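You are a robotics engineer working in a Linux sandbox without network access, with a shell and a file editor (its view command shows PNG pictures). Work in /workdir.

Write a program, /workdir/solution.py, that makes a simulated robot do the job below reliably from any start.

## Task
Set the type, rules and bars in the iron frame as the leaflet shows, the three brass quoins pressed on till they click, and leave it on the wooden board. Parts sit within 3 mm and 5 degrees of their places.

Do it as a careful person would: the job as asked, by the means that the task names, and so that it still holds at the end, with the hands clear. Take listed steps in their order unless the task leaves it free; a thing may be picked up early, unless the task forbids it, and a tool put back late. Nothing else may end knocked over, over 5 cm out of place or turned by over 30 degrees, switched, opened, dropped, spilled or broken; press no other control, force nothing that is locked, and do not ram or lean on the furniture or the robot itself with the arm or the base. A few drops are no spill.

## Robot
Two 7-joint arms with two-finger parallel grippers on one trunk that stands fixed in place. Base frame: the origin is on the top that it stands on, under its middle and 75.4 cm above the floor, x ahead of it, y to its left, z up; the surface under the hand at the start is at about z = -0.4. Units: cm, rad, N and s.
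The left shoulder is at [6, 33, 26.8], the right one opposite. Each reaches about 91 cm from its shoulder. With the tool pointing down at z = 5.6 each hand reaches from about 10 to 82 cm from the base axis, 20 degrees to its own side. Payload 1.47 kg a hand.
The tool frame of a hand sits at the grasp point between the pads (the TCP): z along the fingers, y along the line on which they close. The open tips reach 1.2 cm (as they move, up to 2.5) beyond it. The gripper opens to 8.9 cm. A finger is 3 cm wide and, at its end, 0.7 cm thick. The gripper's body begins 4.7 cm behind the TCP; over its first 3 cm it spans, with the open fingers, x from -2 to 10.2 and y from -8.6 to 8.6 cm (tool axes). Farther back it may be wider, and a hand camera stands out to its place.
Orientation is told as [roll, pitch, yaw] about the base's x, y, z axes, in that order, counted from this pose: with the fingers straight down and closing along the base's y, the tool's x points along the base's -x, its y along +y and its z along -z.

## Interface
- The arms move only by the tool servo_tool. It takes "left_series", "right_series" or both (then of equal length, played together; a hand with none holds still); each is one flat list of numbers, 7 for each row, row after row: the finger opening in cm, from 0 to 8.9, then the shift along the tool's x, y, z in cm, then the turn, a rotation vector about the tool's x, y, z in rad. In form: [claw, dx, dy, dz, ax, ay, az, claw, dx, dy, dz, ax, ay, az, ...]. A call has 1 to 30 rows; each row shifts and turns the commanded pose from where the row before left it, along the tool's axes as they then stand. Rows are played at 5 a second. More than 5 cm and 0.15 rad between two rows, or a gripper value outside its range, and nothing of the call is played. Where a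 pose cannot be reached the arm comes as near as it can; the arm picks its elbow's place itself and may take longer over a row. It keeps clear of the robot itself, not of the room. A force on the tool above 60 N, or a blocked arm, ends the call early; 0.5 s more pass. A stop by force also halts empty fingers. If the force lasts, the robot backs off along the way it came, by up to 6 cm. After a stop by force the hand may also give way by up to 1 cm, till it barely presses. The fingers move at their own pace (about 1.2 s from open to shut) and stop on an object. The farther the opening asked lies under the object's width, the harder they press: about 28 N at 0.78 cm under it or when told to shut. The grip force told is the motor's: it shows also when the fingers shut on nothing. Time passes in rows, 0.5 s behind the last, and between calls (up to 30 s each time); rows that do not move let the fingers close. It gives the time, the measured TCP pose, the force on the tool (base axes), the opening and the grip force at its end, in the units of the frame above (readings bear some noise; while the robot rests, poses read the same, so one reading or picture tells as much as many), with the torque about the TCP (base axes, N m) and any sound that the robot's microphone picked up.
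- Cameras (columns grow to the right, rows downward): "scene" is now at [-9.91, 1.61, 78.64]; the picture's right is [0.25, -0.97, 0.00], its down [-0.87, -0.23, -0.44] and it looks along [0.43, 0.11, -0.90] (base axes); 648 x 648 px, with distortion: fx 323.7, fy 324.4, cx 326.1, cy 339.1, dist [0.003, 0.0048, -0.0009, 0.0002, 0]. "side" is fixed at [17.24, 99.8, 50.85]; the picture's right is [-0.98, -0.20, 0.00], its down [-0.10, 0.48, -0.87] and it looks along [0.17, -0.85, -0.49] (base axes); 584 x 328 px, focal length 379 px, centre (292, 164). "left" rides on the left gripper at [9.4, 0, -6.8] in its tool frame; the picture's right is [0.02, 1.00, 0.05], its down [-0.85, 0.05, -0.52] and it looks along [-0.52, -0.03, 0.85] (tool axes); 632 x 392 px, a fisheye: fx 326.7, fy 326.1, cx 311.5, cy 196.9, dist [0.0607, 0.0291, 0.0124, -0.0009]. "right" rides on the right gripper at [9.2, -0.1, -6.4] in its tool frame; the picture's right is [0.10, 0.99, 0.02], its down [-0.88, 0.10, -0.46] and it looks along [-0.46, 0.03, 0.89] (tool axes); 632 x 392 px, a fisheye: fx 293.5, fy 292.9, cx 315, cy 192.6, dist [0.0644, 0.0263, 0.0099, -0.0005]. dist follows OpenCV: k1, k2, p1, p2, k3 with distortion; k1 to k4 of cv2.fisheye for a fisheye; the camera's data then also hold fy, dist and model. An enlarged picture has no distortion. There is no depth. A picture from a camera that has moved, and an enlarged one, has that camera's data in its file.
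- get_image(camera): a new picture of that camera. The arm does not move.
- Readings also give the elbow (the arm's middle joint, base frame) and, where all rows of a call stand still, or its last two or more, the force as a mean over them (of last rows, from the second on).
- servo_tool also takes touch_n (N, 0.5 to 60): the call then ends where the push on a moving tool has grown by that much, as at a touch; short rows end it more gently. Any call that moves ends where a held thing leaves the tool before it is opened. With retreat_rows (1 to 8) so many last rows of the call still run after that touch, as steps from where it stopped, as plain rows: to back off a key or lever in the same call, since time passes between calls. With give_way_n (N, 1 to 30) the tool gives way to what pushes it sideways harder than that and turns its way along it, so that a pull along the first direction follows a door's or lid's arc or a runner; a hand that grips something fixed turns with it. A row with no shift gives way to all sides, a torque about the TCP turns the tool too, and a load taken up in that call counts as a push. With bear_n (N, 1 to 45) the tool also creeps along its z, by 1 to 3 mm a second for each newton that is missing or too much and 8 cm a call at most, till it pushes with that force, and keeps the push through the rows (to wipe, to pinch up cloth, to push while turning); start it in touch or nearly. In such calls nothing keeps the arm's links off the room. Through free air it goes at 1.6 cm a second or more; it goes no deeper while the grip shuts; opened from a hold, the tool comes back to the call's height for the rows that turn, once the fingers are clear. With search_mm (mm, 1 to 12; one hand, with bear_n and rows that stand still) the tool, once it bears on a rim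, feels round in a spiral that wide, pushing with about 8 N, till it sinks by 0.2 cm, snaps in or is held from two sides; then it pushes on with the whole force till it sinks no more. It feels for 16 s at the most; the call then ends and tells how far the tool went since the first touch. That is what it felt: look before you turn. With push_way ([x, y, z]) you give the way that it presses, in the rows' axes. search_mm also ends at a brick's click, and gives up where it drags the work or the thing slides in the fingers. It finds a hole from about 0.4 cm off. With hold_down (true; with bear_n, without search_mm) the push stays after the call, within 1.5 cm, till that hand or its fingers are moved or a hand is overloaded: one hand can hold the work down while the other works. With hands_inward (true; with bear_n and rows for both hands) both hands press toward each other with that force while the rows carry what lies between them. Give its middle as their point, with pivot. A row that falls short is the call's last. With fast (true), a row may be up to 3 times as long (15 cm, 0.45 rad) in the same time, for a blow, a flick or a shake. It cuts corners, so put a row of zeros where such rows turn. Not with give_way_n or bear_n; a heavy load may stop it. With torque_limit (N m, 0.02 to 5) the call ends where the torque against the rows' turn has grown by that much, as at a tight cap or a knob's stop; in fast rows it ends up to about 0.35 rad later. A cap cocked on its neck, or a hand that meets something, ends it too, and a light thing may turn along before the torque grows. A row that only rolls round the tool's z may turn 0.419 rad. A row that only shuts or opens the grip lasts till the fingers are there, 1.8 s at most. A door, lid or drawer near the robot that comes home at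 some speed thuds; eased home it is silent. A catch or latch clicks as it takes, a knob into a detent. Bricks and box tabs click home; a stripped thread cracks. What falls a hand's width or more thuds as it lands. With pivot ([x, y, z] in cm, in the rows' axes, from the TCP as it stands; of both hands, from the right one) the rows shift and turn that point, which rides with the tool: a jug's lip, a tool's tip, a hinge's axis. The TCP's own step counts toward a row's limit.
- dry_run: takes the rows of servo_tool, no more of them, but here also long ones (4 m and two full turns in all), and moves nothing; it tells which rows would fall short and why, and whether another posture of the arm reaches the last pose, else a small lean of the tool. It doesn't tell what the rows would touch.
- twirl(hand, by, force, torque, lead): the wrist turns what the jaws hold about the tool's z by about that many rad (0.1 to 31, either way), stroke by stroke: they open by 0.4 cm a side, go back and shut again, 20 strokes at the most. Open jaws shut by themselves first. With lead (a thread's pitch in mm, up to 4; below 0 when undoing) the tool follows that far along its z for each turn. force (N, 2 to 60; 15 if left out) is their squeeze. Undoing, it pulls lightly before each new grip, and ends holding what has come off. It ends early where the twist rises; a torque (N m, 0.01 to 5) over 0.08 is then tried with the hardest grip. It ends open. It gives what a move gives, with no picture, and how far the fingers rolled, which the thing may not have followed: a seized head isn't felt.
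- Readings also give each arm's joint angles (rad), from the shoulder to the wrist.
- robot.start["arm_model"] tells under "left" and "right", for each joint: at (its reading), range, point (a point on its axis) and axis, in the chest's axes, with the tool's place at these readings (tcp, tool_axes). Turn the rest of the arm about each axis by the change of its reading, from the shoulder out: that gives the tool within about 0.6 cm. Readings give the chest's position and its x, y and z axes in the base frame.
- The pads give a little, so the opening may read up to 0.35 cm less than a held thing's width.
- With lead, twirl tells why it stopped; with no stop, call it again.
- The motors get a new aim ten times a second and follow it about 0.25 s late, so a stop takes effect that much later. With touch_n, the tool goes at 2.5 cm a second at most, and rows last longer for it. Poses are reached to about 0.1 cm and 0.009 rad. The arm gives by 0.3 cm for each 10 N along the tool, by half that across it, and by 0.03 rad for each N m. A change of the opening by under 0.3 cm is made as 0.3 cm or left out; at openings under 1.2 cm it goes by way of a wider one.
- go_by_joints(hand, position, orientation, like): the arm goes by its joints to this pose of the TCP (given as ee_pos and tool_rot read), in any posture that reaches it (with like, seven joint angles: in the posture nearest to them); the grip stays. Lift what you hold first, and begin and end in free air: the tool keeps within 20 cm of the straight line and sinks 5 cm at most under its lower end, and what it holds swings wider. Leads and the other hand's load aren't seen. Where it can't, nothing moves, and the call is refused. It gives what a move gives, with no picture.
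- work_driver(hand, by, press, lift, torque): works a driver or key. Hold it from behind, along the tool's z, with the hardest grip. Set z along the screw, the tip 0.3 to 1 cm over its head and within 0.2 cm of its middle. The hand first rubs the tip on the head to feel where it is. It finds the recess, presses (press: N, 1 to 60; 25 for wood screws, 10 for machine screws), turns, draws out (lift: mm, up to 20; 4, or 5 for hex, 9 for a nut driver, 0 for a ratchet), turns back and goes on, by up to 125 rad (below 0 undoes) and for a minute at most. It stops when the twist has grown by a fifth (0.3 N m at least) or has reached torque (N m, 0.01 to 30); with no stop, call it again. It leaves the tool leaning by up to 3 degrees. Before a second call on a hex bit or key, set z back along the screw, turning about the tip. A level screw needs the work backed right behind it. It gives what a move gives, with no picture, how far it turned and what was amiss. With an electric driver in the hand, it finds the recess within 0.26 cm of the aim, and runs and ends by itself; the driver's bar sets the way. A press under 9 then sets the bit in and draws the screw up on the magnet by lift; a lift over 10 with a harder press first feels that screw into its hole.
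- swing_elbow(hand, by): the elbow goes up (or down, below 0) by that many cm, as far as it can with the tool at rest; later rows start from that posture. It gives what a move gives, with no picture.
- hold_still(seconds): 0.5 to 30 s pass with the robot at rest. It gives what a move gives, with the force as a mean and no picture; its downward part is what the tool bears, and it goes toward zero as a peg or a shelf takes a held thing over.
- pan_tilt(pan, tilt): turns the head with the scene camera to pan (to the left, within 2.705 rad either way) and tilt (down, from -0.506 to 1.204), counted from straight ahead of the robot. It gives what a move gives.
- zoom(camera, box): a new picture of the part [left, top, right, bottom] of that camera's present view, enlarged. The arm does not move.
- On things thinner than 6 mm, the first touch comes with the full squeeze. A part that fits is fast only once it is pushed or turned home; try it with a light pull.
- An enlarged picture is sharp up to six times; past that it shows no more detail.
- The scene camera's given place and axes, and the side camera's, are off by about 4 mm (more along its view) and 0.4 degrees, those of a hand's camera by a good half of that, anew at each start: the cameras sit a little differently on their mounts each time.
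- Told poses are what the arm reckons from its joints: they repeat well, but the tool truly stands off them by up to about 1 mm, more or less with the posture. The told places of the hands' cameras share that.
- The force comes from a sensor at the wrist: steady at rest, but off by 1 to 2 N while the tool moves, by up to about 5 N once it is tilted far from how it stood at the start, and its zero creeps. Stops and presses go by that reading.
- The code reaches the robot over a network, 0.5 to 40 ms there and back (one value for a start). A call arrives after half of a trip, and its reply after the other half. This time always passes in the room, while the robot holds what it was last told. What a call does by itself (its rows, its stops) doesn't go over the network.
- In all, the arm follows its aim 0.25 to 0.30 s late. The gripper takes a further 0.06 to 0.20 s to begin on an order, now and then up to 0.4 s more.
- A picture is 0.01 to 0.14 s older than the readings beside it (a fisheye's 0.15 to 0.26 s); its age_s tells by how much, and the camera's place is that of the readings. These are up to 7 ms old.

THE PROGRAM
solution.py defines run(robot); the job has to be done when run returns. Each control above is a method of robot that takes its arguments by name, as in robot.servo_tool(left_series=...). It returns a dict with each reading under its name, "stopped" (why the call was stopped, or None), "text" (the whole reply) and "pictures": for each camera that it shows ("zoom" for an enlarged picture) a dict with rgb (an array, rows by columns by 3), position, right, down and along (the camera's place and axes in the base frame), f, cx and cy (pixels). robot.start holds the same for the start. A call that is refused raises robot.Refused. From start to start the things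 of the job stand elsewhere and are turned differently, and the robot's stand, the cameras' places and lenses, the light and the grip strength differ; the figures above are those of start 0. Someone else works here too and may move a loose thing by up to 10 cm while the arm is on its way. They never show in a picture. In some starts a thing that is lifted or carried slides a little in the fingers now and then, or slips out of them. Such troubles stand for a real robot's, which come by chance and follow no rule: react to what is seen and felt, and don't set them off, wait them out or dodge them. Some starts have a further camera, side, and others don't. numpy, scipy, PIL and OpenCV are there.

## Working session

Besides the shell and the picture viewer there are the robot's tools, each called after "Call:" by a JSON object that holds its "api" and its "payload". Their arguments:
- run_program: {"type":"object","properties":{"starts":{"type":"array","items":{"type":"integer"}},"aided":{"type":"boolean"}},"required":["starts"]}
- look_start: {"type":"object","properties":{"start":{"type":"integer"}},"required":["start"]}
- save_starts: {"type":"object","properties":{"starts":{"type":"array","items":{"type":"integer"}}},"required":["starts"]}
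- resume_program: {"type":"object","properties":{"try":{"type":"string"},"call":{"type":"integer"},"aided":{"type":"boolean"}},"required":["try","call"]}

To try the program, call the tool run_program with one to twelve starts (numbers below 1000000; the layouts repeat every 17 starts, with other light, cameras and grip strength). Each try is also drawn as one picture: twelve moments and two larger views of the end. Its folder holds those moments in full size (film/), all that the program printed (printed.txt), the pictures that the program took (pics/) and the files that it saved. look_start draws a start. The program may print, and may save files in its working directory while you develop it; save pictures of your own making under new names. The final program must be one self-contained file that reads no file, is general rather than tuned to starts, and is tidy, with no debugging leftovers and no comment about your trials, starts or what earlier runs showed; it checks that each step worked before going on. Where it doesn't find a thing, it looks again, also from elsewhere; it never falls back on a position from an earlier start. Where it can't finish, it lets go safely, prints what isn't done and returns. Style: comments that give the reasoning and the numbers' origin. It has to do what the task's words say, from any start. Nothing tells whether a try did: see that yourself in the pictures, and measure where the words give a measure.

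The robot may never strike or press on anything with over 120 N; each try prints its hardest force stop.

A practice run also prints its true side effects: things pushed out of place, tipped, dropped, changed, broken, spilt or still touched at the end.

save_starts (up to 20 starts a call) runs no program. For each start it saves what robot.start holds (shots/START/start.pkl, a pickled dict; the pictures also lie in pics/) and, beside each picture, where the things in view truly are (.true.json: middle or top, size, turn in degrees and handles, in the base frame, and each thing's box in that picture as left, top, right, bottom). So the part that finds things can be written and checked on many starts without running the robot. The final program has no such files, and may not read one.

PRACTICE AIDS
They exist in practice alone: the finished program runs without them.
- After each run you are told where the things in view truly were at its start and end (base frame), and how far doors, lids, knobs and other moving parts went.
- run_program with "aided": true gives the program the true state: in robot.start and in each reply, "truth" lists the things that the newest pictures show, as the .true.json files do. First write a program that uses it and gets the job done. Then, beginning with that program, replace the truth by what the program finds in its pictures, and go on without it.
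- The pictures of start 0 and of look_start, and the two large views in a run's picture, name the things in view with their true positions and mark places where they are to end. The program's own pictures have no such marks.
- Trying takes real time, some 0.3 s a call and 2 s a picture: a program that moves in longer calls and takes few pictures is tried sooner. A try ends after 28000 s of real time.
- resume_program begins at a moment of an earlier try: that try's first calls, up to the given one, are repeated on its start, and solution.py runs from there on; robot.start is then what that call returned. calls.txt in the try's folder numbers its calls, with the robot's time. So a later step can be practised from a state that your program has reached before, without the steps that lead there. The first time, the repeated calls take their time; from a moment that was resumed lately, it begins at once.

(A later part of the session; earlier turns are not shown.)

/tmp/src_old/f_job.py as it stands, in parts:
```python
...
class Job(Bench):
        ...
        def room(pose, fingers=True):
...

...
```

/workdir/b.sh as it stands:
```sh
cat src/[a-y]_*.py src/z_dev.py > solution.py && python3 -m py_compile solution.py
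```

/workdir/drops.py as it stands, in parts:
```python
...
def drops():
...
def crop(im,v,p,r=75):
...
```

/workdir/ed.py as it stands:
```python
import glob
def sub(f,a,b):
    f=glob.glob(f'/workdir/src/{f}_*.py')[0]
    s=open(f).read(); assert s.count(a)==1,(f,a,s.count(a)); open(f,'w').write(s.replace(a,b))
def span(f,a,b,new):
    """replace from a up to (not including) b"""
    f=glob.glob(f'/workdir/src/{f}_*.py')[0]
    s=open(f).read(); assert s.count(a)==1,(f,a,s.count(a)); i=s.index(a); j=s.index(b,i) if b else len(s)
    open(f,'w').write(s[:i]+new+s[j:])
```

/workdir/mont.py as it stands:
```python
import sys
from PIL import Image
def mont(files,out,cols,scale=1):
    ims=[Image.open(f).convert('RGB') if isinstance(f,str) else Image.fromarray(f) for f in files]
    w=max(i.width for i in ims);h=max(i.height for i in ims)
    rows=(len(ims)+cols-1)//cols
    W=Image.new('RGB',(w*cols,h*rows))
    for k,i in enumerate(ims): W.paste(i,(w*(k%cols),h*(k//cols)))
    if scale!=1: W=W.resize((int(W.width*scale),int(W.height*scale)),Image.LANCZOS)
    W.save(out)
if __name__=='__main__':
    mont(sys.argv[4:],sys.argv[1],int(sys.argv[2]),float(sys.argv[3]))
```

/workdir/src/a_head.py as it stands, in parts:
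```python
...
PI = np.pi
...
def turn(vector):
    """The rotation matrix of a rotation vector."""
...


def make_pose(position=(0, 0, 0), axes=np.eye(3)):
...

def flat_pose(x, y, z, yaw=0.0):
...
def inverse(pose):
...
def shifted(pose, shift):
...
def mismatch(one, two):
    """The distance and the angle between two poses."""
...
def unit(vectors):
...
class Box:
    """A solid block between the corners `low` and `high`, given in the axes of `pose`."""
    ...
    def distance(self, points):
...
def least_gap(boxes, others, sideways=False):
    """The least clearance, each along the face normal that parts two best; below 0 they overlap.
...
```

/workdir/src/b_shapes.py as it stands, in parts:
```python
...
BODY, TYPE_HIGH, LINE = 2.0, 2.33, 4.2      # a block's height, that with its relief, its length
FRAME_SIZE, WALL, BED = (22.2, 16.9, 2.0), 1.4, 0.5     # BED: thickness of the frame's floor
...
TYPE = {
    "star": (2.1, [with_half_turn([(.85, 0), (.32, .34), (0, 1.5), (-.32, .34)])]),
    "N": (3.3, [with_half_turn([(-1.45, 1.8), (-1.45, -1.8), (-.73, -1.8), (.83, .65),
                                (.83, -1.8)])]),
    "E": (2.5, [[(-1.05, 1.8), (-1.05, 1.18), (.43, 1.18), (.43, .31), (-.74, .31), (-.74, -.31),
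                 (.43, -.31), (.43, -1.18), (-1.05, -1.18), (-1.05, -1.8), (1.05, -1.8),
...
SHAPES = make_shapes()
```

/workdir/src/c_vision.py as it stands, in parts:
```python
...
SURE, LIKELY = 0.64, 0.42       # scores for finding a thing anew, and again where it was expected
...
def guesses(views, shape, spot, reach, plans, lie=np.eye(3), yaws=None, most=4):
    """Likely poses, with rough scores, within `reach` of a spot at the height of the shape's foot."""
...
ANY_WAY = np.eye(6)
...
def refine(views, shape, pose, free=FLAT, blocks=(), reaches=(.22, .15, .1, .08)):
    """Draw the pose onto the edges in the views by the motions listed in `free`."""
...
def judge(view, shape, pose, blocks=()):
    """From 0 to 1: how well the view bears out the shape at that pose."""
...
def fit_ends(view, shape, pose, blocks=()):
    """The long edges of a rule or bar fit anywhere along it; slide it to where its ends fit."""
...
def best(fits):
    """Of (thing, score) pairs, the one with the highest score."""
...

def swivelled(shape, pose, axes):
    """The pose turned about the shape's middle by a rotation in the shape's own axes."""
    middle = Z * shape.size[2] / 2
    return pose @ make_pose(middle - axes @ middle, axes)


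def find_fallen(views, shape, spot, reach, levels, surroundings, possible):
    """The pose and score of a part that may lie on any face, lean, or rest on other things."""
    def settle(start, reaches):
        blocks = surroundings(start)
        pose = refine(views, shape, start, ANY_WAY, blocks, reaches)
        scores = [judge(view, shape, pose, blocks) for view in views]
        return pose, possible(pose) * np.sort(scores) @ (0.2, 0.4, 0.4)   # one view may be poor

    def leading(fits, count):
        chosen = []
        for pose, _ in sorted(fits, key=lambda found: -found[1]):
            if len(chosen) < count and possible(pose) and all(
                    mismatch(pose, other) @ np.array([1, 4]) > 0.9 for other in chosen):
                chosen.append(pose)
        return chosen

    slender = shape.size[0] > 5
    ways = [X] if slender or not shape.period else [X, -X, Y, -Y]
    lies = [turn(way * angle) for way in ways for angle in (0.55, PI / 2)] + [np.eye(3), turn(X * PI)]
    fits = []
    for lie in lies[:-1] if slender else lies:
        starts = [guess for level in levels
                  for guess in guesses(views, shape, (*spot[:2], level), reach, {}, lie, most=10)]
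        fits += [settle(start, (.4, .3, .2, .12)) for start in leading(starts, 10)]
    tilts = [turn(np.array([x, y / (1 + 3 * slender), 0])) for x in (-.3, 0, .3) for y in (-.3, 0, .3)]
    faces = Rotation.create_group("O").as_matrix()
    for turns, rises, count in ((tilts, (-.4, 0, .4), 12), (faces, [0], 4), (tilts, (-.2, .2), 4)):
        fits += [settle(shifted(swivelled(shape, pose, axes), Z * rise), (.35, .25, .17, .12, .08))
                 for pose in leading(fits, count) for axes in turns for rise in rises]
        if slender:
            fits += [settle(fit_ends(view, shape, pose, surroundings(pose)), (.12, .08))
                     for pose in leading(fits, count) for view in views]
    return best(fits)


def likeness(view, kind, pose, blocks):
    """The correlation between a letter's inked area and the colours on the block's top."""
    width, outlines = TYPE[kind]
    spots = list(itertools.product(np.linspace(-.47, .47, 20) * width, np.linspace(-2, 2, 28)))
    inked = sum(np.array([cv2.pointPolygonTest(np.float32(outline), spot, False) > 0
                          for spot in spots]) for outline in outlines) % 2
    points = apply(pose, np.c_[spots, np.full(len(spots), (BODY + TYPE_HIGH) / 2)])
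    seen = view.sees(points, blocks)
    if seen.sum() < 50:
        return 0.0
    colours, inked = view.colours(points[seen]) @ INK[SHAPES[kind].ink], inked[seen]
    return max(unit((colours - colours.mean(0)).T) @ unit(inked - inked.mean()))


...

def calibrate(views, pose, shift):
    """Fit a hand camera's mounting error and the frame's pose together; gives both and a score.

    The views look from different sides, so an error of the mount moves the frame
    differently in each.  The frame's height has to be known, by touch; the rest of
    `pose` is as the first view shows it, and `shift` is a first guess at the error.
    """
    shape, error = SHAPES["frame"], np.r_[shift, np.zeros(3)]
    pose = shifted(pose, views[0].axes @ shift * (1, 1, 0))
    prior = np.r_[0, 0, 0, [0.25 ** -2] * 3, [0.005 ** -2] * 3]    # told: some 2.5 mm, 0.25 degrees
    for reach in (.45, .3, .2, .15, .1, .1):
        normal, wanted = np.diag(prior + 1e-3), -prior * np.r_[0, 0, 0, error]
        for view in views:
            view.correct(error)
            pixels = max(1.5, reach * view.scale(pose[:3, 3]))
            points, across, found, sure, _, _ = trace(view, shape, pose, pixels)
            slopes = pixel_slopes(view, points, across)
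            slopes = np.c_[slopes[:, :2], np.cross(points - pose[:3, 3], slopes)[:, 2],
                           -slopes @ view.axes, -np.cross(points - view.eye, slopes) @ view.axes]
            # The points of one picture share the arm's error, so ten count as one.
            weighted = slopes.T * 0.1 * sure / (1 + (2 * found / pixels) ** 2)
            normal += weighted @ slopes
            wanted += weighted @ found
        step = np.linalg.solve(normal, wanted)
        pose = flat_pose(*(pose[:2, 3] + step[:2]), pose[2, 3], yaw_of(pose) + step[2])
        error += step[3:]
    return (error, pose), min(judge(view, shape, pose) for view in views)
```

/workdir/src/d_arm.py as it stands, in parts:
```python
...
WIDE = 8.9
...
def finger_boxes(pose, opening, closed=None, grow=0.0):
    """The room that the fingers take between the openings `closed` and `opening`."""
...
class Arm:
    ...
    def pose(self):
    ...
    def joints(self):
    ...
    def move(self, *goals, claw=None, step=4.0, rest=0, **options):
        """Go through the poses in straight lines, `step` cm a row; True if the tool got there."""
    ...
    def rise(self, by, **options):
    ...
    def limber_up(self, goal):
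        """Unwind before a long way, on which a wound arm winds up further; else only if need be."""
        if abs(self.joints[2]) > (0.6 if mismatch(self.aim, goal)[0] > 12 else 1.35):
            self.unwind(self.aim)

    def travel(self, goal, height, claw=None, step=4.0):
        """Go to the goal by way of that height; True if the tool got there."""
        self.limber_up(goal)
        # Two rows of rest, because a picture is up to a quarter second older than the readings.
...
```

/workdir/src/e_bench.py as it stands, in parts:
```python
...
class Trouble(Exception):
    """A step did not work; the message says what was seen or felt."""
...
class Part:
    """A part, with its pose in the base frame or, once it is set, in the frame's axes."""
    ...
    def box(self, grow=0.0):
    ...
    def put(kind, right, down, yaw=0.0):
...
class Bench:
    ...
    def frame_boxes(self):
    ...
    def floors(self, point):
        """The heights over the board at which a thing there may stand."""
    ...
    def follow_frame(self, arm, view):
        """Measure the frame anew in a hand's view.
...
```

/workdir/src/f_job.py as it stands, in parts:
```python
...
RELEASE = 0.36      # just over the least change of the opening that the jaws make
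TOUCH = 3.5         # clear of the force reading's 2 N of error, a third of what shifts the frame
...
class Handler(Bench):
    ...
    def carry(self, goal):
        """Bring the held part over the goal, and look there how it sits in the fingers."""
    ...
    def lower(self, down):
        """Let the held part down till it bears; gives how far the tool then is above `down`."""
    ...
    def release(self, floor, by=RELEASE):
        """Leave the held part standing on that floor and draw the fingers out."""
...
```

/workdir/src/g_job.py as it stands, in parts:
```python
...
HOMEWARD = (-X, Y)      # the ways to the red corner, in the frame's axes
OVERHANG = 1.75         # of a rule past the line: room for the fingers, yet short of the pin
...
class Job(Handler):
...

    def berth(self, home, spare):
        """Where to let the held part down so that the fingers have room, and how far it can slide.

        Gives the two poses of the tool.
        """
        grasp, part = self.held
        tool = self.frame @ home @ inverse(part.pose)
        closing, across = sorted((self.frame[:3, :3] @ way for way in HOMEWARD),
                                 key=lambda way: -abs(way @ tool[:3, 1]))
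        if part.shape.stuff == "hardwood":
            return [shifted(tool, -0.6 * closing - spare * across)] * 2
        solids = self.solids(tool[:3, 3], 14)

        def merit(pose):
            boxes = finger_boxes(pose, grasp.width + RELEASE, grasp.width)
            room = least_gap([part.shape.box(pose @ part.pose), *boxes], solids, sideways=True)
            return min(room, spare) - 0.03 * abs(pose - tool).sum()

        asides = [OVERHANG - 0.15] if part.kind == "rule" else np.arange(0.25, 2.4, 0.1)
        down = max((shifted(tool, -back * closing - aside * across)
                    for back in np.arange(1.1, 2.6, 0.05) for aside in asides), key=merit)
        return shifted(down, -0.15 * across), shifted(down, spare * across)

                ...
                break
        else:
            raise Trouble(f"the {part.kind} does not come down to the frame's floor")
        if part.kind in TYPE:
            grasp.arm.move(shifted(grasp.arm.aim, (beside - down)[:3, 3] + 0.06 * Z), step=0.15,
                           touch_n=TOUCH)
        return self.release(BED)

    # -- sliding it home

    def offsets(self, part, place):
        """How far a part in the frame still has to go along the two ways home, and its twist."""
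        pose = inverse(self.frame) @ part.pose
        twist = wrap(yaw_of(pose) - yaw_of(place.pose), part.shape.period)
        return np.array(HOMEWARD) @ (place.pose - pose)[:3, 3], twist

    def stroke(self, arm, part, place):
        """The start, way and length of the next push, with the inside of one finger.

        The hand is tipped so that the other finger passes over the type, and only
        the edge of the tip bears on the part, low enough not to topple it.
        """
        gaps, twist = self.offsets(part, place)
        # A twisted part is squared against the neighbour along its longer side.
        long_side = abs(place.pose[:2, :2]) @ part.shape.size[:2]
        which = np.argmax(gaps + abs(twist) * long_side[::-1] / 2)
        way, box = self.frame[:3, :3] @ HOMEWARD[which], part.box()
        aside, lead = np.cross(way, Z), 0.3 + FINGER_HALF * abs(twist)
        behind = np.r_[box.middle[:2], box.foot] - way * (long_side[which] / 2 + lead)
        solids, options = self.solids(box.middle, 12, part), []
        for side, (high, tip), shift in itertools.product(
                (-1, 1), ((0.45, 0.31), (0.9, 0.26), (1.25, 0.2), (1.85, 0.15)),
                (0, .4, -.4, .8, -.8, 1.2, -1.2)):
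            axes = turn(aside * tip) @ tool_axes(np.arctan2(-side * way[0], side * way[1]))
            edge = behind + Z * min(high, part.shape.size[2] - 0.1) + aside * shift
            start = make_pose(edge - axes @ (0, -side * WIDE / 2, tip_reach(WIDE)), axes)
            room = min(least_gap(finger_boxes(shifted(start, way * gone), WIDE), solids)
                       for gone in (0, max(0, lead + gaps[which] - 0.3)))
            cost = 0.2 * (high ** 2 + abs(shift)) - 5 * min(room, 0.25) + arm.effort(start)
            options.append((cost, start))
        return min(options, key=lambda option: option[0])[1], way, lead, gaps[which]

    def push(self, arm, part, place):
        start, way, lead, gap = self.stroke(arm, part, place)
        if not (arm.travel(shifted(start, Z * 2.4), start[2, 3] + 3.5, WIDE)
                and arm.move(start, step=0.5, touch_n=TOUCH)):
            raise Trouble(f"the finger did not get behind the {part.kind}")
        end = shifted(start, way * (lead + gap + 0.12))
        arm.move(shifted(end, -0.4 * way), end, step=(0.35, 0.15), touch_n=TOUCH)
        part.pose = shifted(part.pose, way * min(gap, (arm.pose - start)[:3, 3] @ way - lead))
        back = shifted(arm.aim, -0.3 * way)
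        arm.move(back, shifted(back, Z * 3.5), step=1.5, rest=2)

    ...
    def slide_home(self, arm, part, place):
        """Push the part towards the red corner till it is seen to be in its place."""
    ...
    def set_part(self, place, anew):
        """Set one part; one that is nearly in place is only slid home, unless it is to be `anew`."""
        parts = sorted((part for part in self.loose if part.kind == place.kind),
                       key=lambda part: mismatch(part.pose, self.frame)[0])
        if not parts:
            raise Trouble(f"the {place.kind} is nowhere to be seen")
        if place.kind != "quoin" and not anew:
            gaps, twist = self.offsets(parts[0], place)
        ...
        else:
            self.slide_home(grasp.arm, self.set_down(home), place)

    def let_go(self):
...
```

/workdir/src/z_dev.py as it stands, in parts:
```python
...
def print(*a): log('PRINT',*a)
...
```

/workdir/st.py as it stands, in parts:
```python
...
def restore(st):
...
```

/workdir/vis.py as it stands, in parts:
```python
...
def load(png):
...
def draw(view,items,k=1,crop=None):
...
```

View /workdir/v/a.png

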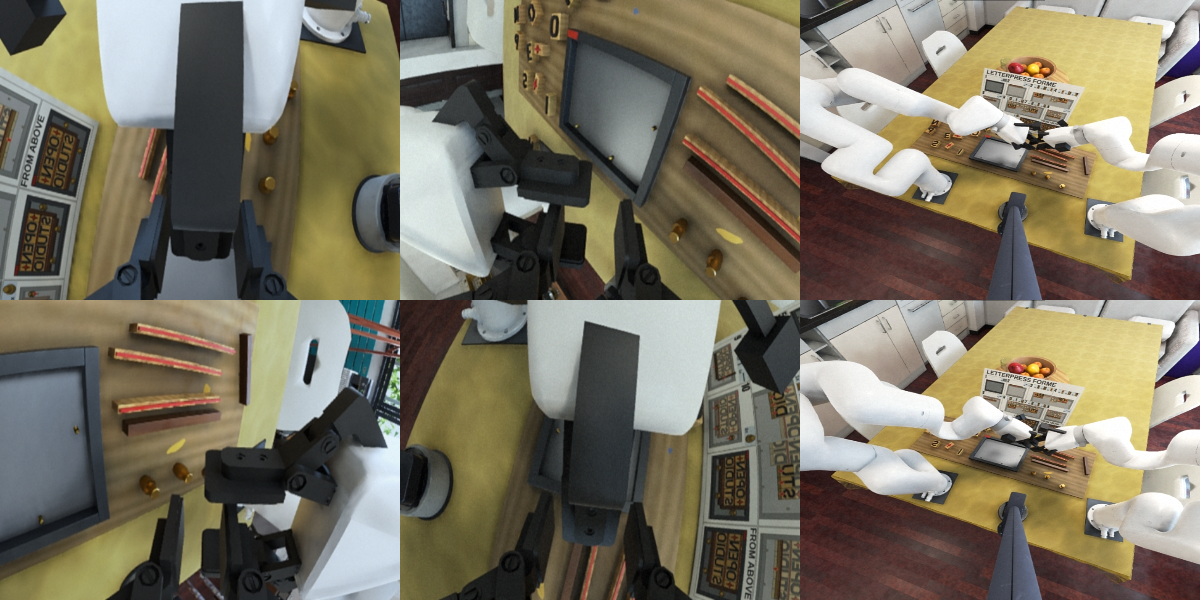

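```bash
cd /workdir && cat > /tmp/e1.py <<'E'
import sys; sys.path.insert(0,'/workdir')
from ed import *
# bars
span('g','    def berth(self, home, spare):','    # -- sliding it home','''    def bring(self, home):
        """Carry the held part over its place.

        Gives the tool's pose there, and the two ways home: along the closing line and across it.
        """
        grasp, part = self.held
        self.follow_frame(grasp.arm, self.carry(self.frame @ shifted(home, (0.8, -0.8, 0))))
        tool = self.frame @ home @ inverse(part.pose)
        return tool, *sorted((self.frame[:3, :3] @ way for way in HOMEWARD),
                             key=lambda way: -abs(way @ tool[:3, 1]))

    def set_down(self, home):
        """Stand the held type or rule as near its place as leaves the fingers room."""
        (arm, _, width, _, _), part = self.held

        def merit(pose):
            boxes = [part.shape.box(pose @ part.pose), *finger_boxes(pose, width + RELEASE, width)]
            return min(least_gap(boxes, solids, sideways=True), spare) - 0.03 * abs(pose - tool).sum()

        asides = [OVERHANG - 0.15] if part.kind == "rule" else np.arange(0.25, 2.4, 0.1)
        for spare in (0.22, 0.45, 0.7):
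            tool, closing, across = self.bring(home)
            solids = self.solids(tool[:3, 3], 14)
            down = max((shifted(tool, -back * closing - aside * across)
                        for back in np.arange(1.1, 2.6, 0.05) for aside in asides), key=merit)
            if self.lower(shifted(down, -0.15 * across)) < 0.8:
                break
        else:
            raise Trouble(f"the {part.kind} does not come down to the frame's floor")
        if part.kind in TYPE:
            arm.move(shifted(arm.aim, (spare + 0.15) * across + 0.06 * Z), step=0.15, touch_n=TOUCH)
        return self.release(BED)

    def lay_bar(self, home):
        """No finger fits between a bar and the type, so it is let go with the tips just over that."""
        (arm, _, width, _, _), part = self.held
        for spare in (0.22, 0.45, 0.7):
            tool, closing, across = self.bring(home)
            tips = min(box.foot for box in finger_boxes(tool, width))
            tool = shifted(tool, Z * (arm.level + BED + TYPE_HIGH + 0.15 - tips) - spare * across)
            down = shifted(tool, -(0.3 + spare) * closing)
            arm.move(shifted(down, Z * 1.6), step=1.5)
            arm.move(down, step=0.3, touch_n=TOUCH)
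            if arm.pose[2, 3] - down[2, 3] < 0.3:
                arm.move(down, shifted(tool, -0.12 * closing), step=0.15, touch_n=TOUCH)
                return self.release(BED)
        raise Trouble(f"the {part.kind} does not come down beside the type")

''')
sub('g','''        for side, (high, tip), shift in itertools.product(
                (-1, 1), ((0.45, 0.31), (0.9, 0.26), (1.25, 0.2), (1.85, 0.15)),
                (0, .4, -.4, .8, -.8, 1.2, -1.2)):
''','''        play = 2.0 if long_side[1 - which] > 5 else 1.2
        for side, (high, tip), shift in itertools.product(
                (-1, 1), ((0.45, 0.31), (0.9, 0.26), (1.25, 0.2), (1.85, 0.15)),
                np.arange(-play, play + 0.1, 0.2)):
            if high > part.shape.size[2]:
                continue
''')
sub('g','edge = behind + Z * min(high, part.shape.size[2] - 0.1) + aside * shift','edge = behind + Z * high + aside * shift')
sub('g','room = min(least_gap(finger_boxes(shifted(start, way * gone), WIDE), solids)\n','room = min(least_gap(finger_boxes(shifted(start, way * gone), WIDE), solids, True)\n')
sub('g','''        if not (arm.travel(shifted(start, Z * 2.4), start[2, 3] + 3.5, WIDE)
                and arm.move(start, step=0.5, touch_n=TOUCH)):
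            raise Trouble(f"the finger did not get behind the {part.kind}")
''','''        if arm.travel(shifted(start, Z * 2.4), start[2, 3] + 3.5, WIDE):
            arm.move(start, step=0.5, touch_n=TOUCH)
        if mismatch(arm.pose, start)[0] > 0.35:
            raise Trouble(f"the finger did not get behind the {part.kind}")
        if arm.reply["stopped"]:
            arm.rise(0.1)       # it is deep enough, but must not scrape along what it has met
            start = arm.aim
''')
sub('g','''            self.slide_home(grasp.arm, self.set_down(home), place)
''','''            put = self.lay_bar if place.shape.stuff == "hardwood" else self.set_down
            self.slide_home(grasp.arm, put(home), place)
''')
sub('d','''        """Unwind before a long way, on which a wound arm winds up further; else only if need be."""
        if abs(self.joints[2]) > (0.6 if mismatch(self.aim, goal)[0] > 12 else 1.35):
''','''        """Unwind before a long way, on which a wound arm winds up further; else only if need be.

        With a load it is put off, since it takes the hand high up.
        """
        early = 1.0 if self.opening > self.claw + 0.25 else 0.6
        if abs(self.joints[2]) > (early if mismatch(self.aim, goal)[0] > 12 else 1.35):
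''')
E
python3 /tmp/e1.py && sh b.sh; python3 -c "
from mont import mont
import cv2
ims=[cv2.resize(cv2.imread(f'v/d{i:02}.png')[...,::-1],None,fx=1.5,fy=1.5) for i in (8,9,17,23,30,19,43,1,26,4)]
mont(ims,'v/a.png',5)"; cat t4.py | head -30
```

```text
import pickle,time,glob,sys
for f in sorted(glob.glob('src/[a-y]_*.py')): exec(open(f).read())
from truths import truth
def log(*a): pass
def nm(t): return {'star ornament':'star','wooden rule':'rule','iron frame':'frame'}.get(t['name'],t['name'][-1].upper())
Arm.park=Arm.unwind=lambda *a:None
class R:
    Refused=KeyError
    def dry_run(s,**k): assert len(list(k.values())[0])<=210; return {'text':''}
def setup(s):
    r=R(); r.start=pickle.load(open(f'shots/{s}/start.pkl','rb')); j=Job(r)
    for t in truth(s):
        if 'centre' not in t: continue
        p=flat_pose(*t['centre'][:2],t['foot_top_z'][0],np.radians(t['yaw']))
        if nm(t)=='frame': j.frame=p; j.level=p[2,3]
        else: j.loose.append(Part(nm(t),p))
    j.board=j.frame@flat_pose(0,2,0)
    j.fixtures=[Box(j.board @ make_pose((0, 16.5, 0), turn(-X * 0.25)), (-27, 0, -2), (27, 9, 32)),Box(np.eye(4), (-9, -3, 7), (7, 3, 30)), Box(np.eye(4), (-7, -5.5, -2), (5.5, 5.5, 9))]
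    for a in j.arms: a.fixtures=j.fixtures; a.level=j.level
    return j
if __name__=='__main__':
  for s in map(int,sys.argv[1:]):
    j=setup(s); o=[]; t0=time.time()
    if s==0: j.loose+=[Part('rule',flat_pose(30.37,-8.53,j.level,np.radians(80.3))),Part('long bar',flat_pose(27.85,-9.47,j.level,np.radians(79.4)))]
    for place in PLACES:
        ps=[p for p in j.loose if p.kind==place.kind]
        if not ps: ps=[Part(place.kind,j.frame@flat_pose(45,0,0))]; j.loose+=ps
        homes=[place.pose@flat_pose(0,0,0,y) for y in np.arange(0,6,place.shape.period or PI/3)]
        for part in sorted(ps,key=lambda p:mismatch(p.pose,j.frame)[0]):
          try:
```

View /workdir/v/a.png

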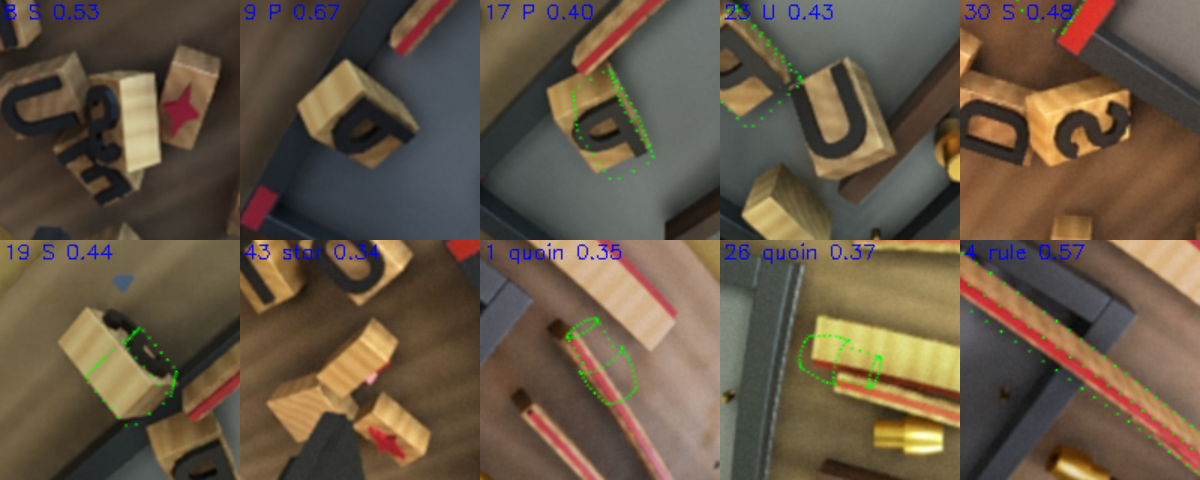

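```bash
cd /workdir && cat > t12.py <<'E'
from drops import *
D=drops(); out={}
for f in glob.glob('v/out*.pkl'): out.update(pickle.load(open(f,'rb')))
GT={}
for i in eval(sys.argv[1]):
    kind,spot,st,views,T=D[i]; j=restore(st); sh=SHAPES[kind]
    if kind not in TYPE or not T: continue
    for k in range(i):
        if (D[k][2]['board']==st['board']).all() and k in out and out[k][1]>.45: j.loose.append(Part(D[k][0],out[k][0]))
    solids=j.solids(spot,25); fb=j.frame_boxes()
    t=np.radians(T.get('tilt',0) or 0); F=[]
    for a in np.arange(0,6.28,.3):
        for b in (np.arange(0,6.28,.2/max(np.sin(t),.03)*1.5)):
            ax=turn(np.array([np.cos(b),np.sin(b),0])*t)@turn(Z*a)
            p=refine(views,sh,make_pose(np.array(T['centre'])-ax[:,2]*1.165,ax),ANY_WAY,fb,(.3,.15,.08))
            if np.linalg.norm(sh.box(p).middle-T['centre'])<.7: F.append((p,np.sort([judge(v,sh,p,fb) for v in views])@(.2,.4,.4)))
    F.sort(key=lambda f:-f[1]); F=F[:15]
    p,s=best((p,s+.3*max(likeness(v,kind,p,fb)*(unit(v.eye-p[:3,3])@p[:3,2]>.3) for v in views)) for p,s in F); GT[i]=p; b=sh.box(p)
    print(i,kind,T.get('tilt'),np.round([judge(v,sh,p,fb) for v in views],2),np.round([likeness(v,kind,p,fb) for v in views],2),'gap%.2f foot%.2f far%.1f'%(least_gap([b],solids),b.foot-j.level,abs(b.middle-spot)[:2].max()),flush=True)
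pickle.dump(GT,open(f'v/gt{sys.argv[2]}.pkl','wb'))
E
export OMP_NUM_THREADS=1; python3 t12.py "range(24)" a > /tmp/a.txt & python3 t12.py "range(24,48)" b > /tmp/b.txt; wait; cat /tmp/a.txt /tmp/b.txt
```

```text
6 N 0 [0.69 0.62 0.74] [0.83 0.84 0.91] gap1.46 foot0.03 far3.2
7 U 0 [0.8  0.8  0.77] [0.92 0.88 0.9 ] gap0.25 foot-0.10 far2.0
8 S 41 [0.76 0.66 0.58] [0.83 0.68 0.41] gap-0.73 foot-0.09 far5.6
9 P 33 [0.74 0.65 0.82] [0.91 0.73 0.78] gap-0.11 foot0.38 far1.9
10 D 180 [0.91 0.9  0.82] [ 0.02  0.13 -0.02] gap0.35 foot0.45 far0.6
11 O 13 [0.64 0.77 0.89] [0.82 0.79 0.95] gap-0.25 foot1.89 far2.8
17 P 23 [0.74 0.76 0.79] [0.81 0.79 0.91] gap-0.96 foot0.44 far0.4
18 star 0 [0.88 0.81 0.9 ] [0.91 0.9  0.93] gap1.65 foot-0.09 far2.7
19 S 90 [0.8  0.65 0.82] [0.27 0.55 0.16] gap-0.14 foot-0.02 far3.6
20 I 90 [0.84 0.84 0.55] [0.34 0.5  0.16] gap0.25 foot-0.10 far3.9
21 D 90 [0.83 0.78 0.52] [0.01 0.1  0.25] gap0.56 foot0.43 far3.9
22 T 0 [0.79 0.81 0.83] [0.93 0.9  0.92] gap1.08 foot-0.09 far0.3
23 U 42 [0.84 0.88 0.58] [0.78 0.86 0.63] gap-0.65 foot0.42 far1.0
24 E 90 [0.71 0.83 0.47] [0.24 0.09 0.28] gap-0.06 foot0.44 far3.1
30 S 36 [0.81 0.61 0.71] [0.9  0.83 0.67] gap-0.53 foot-0.09 far3.2
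31 I 90 [0.88 0.83 0.91] [0.25 0.47 0.37] gap2.48 foot-0.08 far7.4
32 P 180 [0.86 0.91 0.93] [ 0.28 -0.07  0.21] gap0.98 foot-0.17 far7.4
33 D 30 [0.85 0.75 0.7 ] [0.8  0.92 0.76] gap-0.19 foot0.42 far0.7
34 U 90 [0.63 0.84 0.85] [0.62 0.04 0.07] gap1.31 foot-0.06 far3.3
35 T 0 [0.77 0.77 0.83] [0.92 0.9  0.91] gap0.57 foot-0.06 far0.9
36 E 29 [0.64 0.69 0.61] [0.87 0.66 0.75] gap-0.12 foot0.48 far0.9
41 D 0 [0.71 0.71 0.75] [0.8  0.81 0.89] gap0.60 foot0.42 far4.0
42 N 180 [0.91 0.81 0.89] [ 0.2   0.01 -0.06] gap-0.05 foot-0.07 far3.9
43 star 90 [0.93 0.77 0.73] [0.24 0.12 0.66] gap0.16 foot-0.15 far10.9
44 P 0 [0.77 0.73 0.78] [0.87 0.86 0.91] gap-0.14 foot1.90 far0.7
45 U 0 [0.65 0.71 0.78] [0.86 0.83 0.85] gap2.57 foot0.45 far1.0
46 I 0 [0.79 0.63 0.66] [0.84 0.8  0.84] gap0.01 foot2.77 far0.9
47 E 0 [0.73 0.67 0.66] [0.91 0.87 0.76] gap-0.12 foot1.95 far0.5
```

```bash
cd /workdir && cat > /tmp/e2.py <<'E'
import sys; sys.path.insert(0,'/workdir')
from ed import *
span('c','def swivelled(','def likeness(','')
sub('c','def calibrate(views, pose, shift):','''def swivelled(shape, pose, axes):
    """The pose turned about the shape's middle by a rotation in the shape's own axes."""
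    middle = Z * shape.size[2] / 2
    return pose @ make_pose(middle - axes @ middle, axes)


def plainest(shape, pose):
    """Of the poses that look the same, the one with a bar's z upward or a quoin's y level."""
    if not shape.period:
        return swivelled(shape, pose, turn(Z * np.arctan2(pose[2, 1], pose[2, 0])))
    return swivelled(shape, pose, turn(X * PI)) if not shape.ink and pose[2, 2] < 0 else pose


def find_fallen(views, kind, spot, reach, levels, solids, possible):
    """The pose and score of a part that may lie on any face, lean, or rest on other things.

    Rough matches for a few ways of lying are fitted in three views; then the
    best of them are shaken at random, and turned onto other faces, to get better.
    """
    shape, chance = SHAPES[kind], np.random.default_rng(0)
    slender = shape.size[0] > 5

    def around(pose):
        middle = shape.box(pose).middle
        return [box for box in solids if box.distance(middle) < shape.size.max() / 2 + 2]

    def settle(start, reaches=(.4, .28, .18, .12, .08)):
        blocks = around(start)
        pose = plainest(shape, refine(views, shape, start, ANY_WAY, blocks, reaches))
        if not possible(pose):
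            return pose, 0.0
        score = np.sort([judge(view, shape, pose, blocks) for view in views]) @ (0.2, 0.4, 0.4)
        if kind in TYPE and score > LIKELY:     # the bare block fits as well upside down
            score += 0.4 * max([0] + [likeness(view, kind, pose, blocks) - 0.3 for view in views
                                      if unit(view.eye - pose[:3, 3]) @ pose[:3, 2] > 0.3])
        return pose, score

    def leading(fits, count):
        chosen = []
        for pose, _ in sorted(fits, key=lambda found: -found[1]):
            if len(chosen) < count and all(mismatch(pose, other) @ np.array([1, 4]) > 0.9
                                           for other in chosen) and possible(pose):
                chosen.append(pose)
        return chosen

    ways = [X] if slender or not shape.period else [X, -X, Y, -Y]
    lies = [turn(way * angle) for way in ways for angle in (0.55, PI / 2)] + [np.eye(3), turn(X * PI)]
    fits = []
    for lie in lies[:-1] if slender else lies:
        starts = [guess for level in levels
                  for guess in guesses(views, shape, (*spot[:2], level), reach, {}, lie, most=25)]
        fits += [settle(start) for start in leading(starts, 240 // len(lies))]
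    faces = [axes for axes in Rotation.create_group("O").as_matrix()
             if not slender or abs(axes[0, 0]) > 0.5]
    for count in (16, 8, 4, 2):
        for pose in leading(fits, count):
            for axes in faces + [np.eye(3)] * 12:
                shaken = swivelled(shape, pose, axes @ turn(chance.normal(0, 0.5 / shape.size[[1, 0, 0]].clip(2.5))))
                fits.append(settle(shifted(shaken, chance.normal(0, 0.1 * count ** 0.5, 3))))
            if slender:
                fits += [settle(fit_ends(view, shape, pose, around(pose)), (.12, .08)) for view in views]
    return best(fits)


def calibrate(views, pose, shift):''')
E
python3 /tmp/e2.py; cat > t11.py <<'E'
from drops import *
D=drops(); sel=eval(sys.argv[1]); out={}; GT={}
for f in glob.glob('v/gt?.pkl'): GT.update(pickle.load(open(f,'rb')))
old={}
for f in glob.glob('v/out*.pkl'): old.update(pickle.load(open(f,'rb')))
for i in sel:
    kind,spot,st,views,T=D[i]; j=restore(st); sh=SHAPES[kind]; t0=time.time()
    for k in range(i):
        o=(GT[k],1) if k in GT else out.get(k,old.get(k))
        if (D[k][2]['board']==st['board']).all() and o and o[1]>.45: j.loose.append(Part(D[k][0],o[0]))
    walls=j.frame_boxes()[:4]; parts=[p.box() for p in j.loose]; blocks=j.solids(spot,25,grow=-.12)
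    def possible(p):
        b=sh.box(p); core=Box(make_pose(b.middle),[-.2]*3,[.2]*3)
        return b.foot>j.level+j.floors(b.middle).min()-.7 and least_gap([b],walls)>-.3 and least_gap([core],parts)>0 and least_gap([b],parts)>-1.1
    pose,sc=find_fallen(views,kind,spot,12,j.level+np.array([0,.5,1.1,1.7,2.2,2.8]),blocks,possible); out[i]=pose,sc
    m=sh.box(pose).middle
    e=min(mismatch(pose@flat_pose(0,0,0,y),GT[i])[1] for y in np.arange(0,6,sh.period)) if i in GT else None
    print(i,kind,'%.2f t%.0f'%(sc,np.degrees(np.arccos(np.clip(pose[2,2],-1,1)))),('/%s d%.2f'%(T.get('tilt'),np.linalg.norm(m-T['centre'])) if T else 'foot%.2f'%(sh.box(pose).foot-j.level)),'' if e is None else 'e%.0f'%np.degrees(e),'%.0fs'%(time.time()-t0),end=' | ',flush=True)
    im=crop(draw(views[1],[(kind,pose)]),views[1],T['centre'] if T and kind!='rule' else m,80); cv2.putText(im,f'{i} {kind} {sc:.2f}',(2,12),0,.45,(0,0,255)); cv2.imwrite(f'v/d{i:02}.png',im[...,::-1])
if len(sel)==24: pickle.dump(out,open(f'v/out{min(sel)}.pkl','wb'))
E
ls v/out*; export OMP_NUM_THREADS=1; (python3 t11.py "range(24)" > /tmp/a.txt 2>&1 &) ; (python3 t11.py "range(24,48)" > /tmp/b.txt 2>&1 &) ; sleep 5
```

```text
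v/out0.pkl
v/out25.pkl
```

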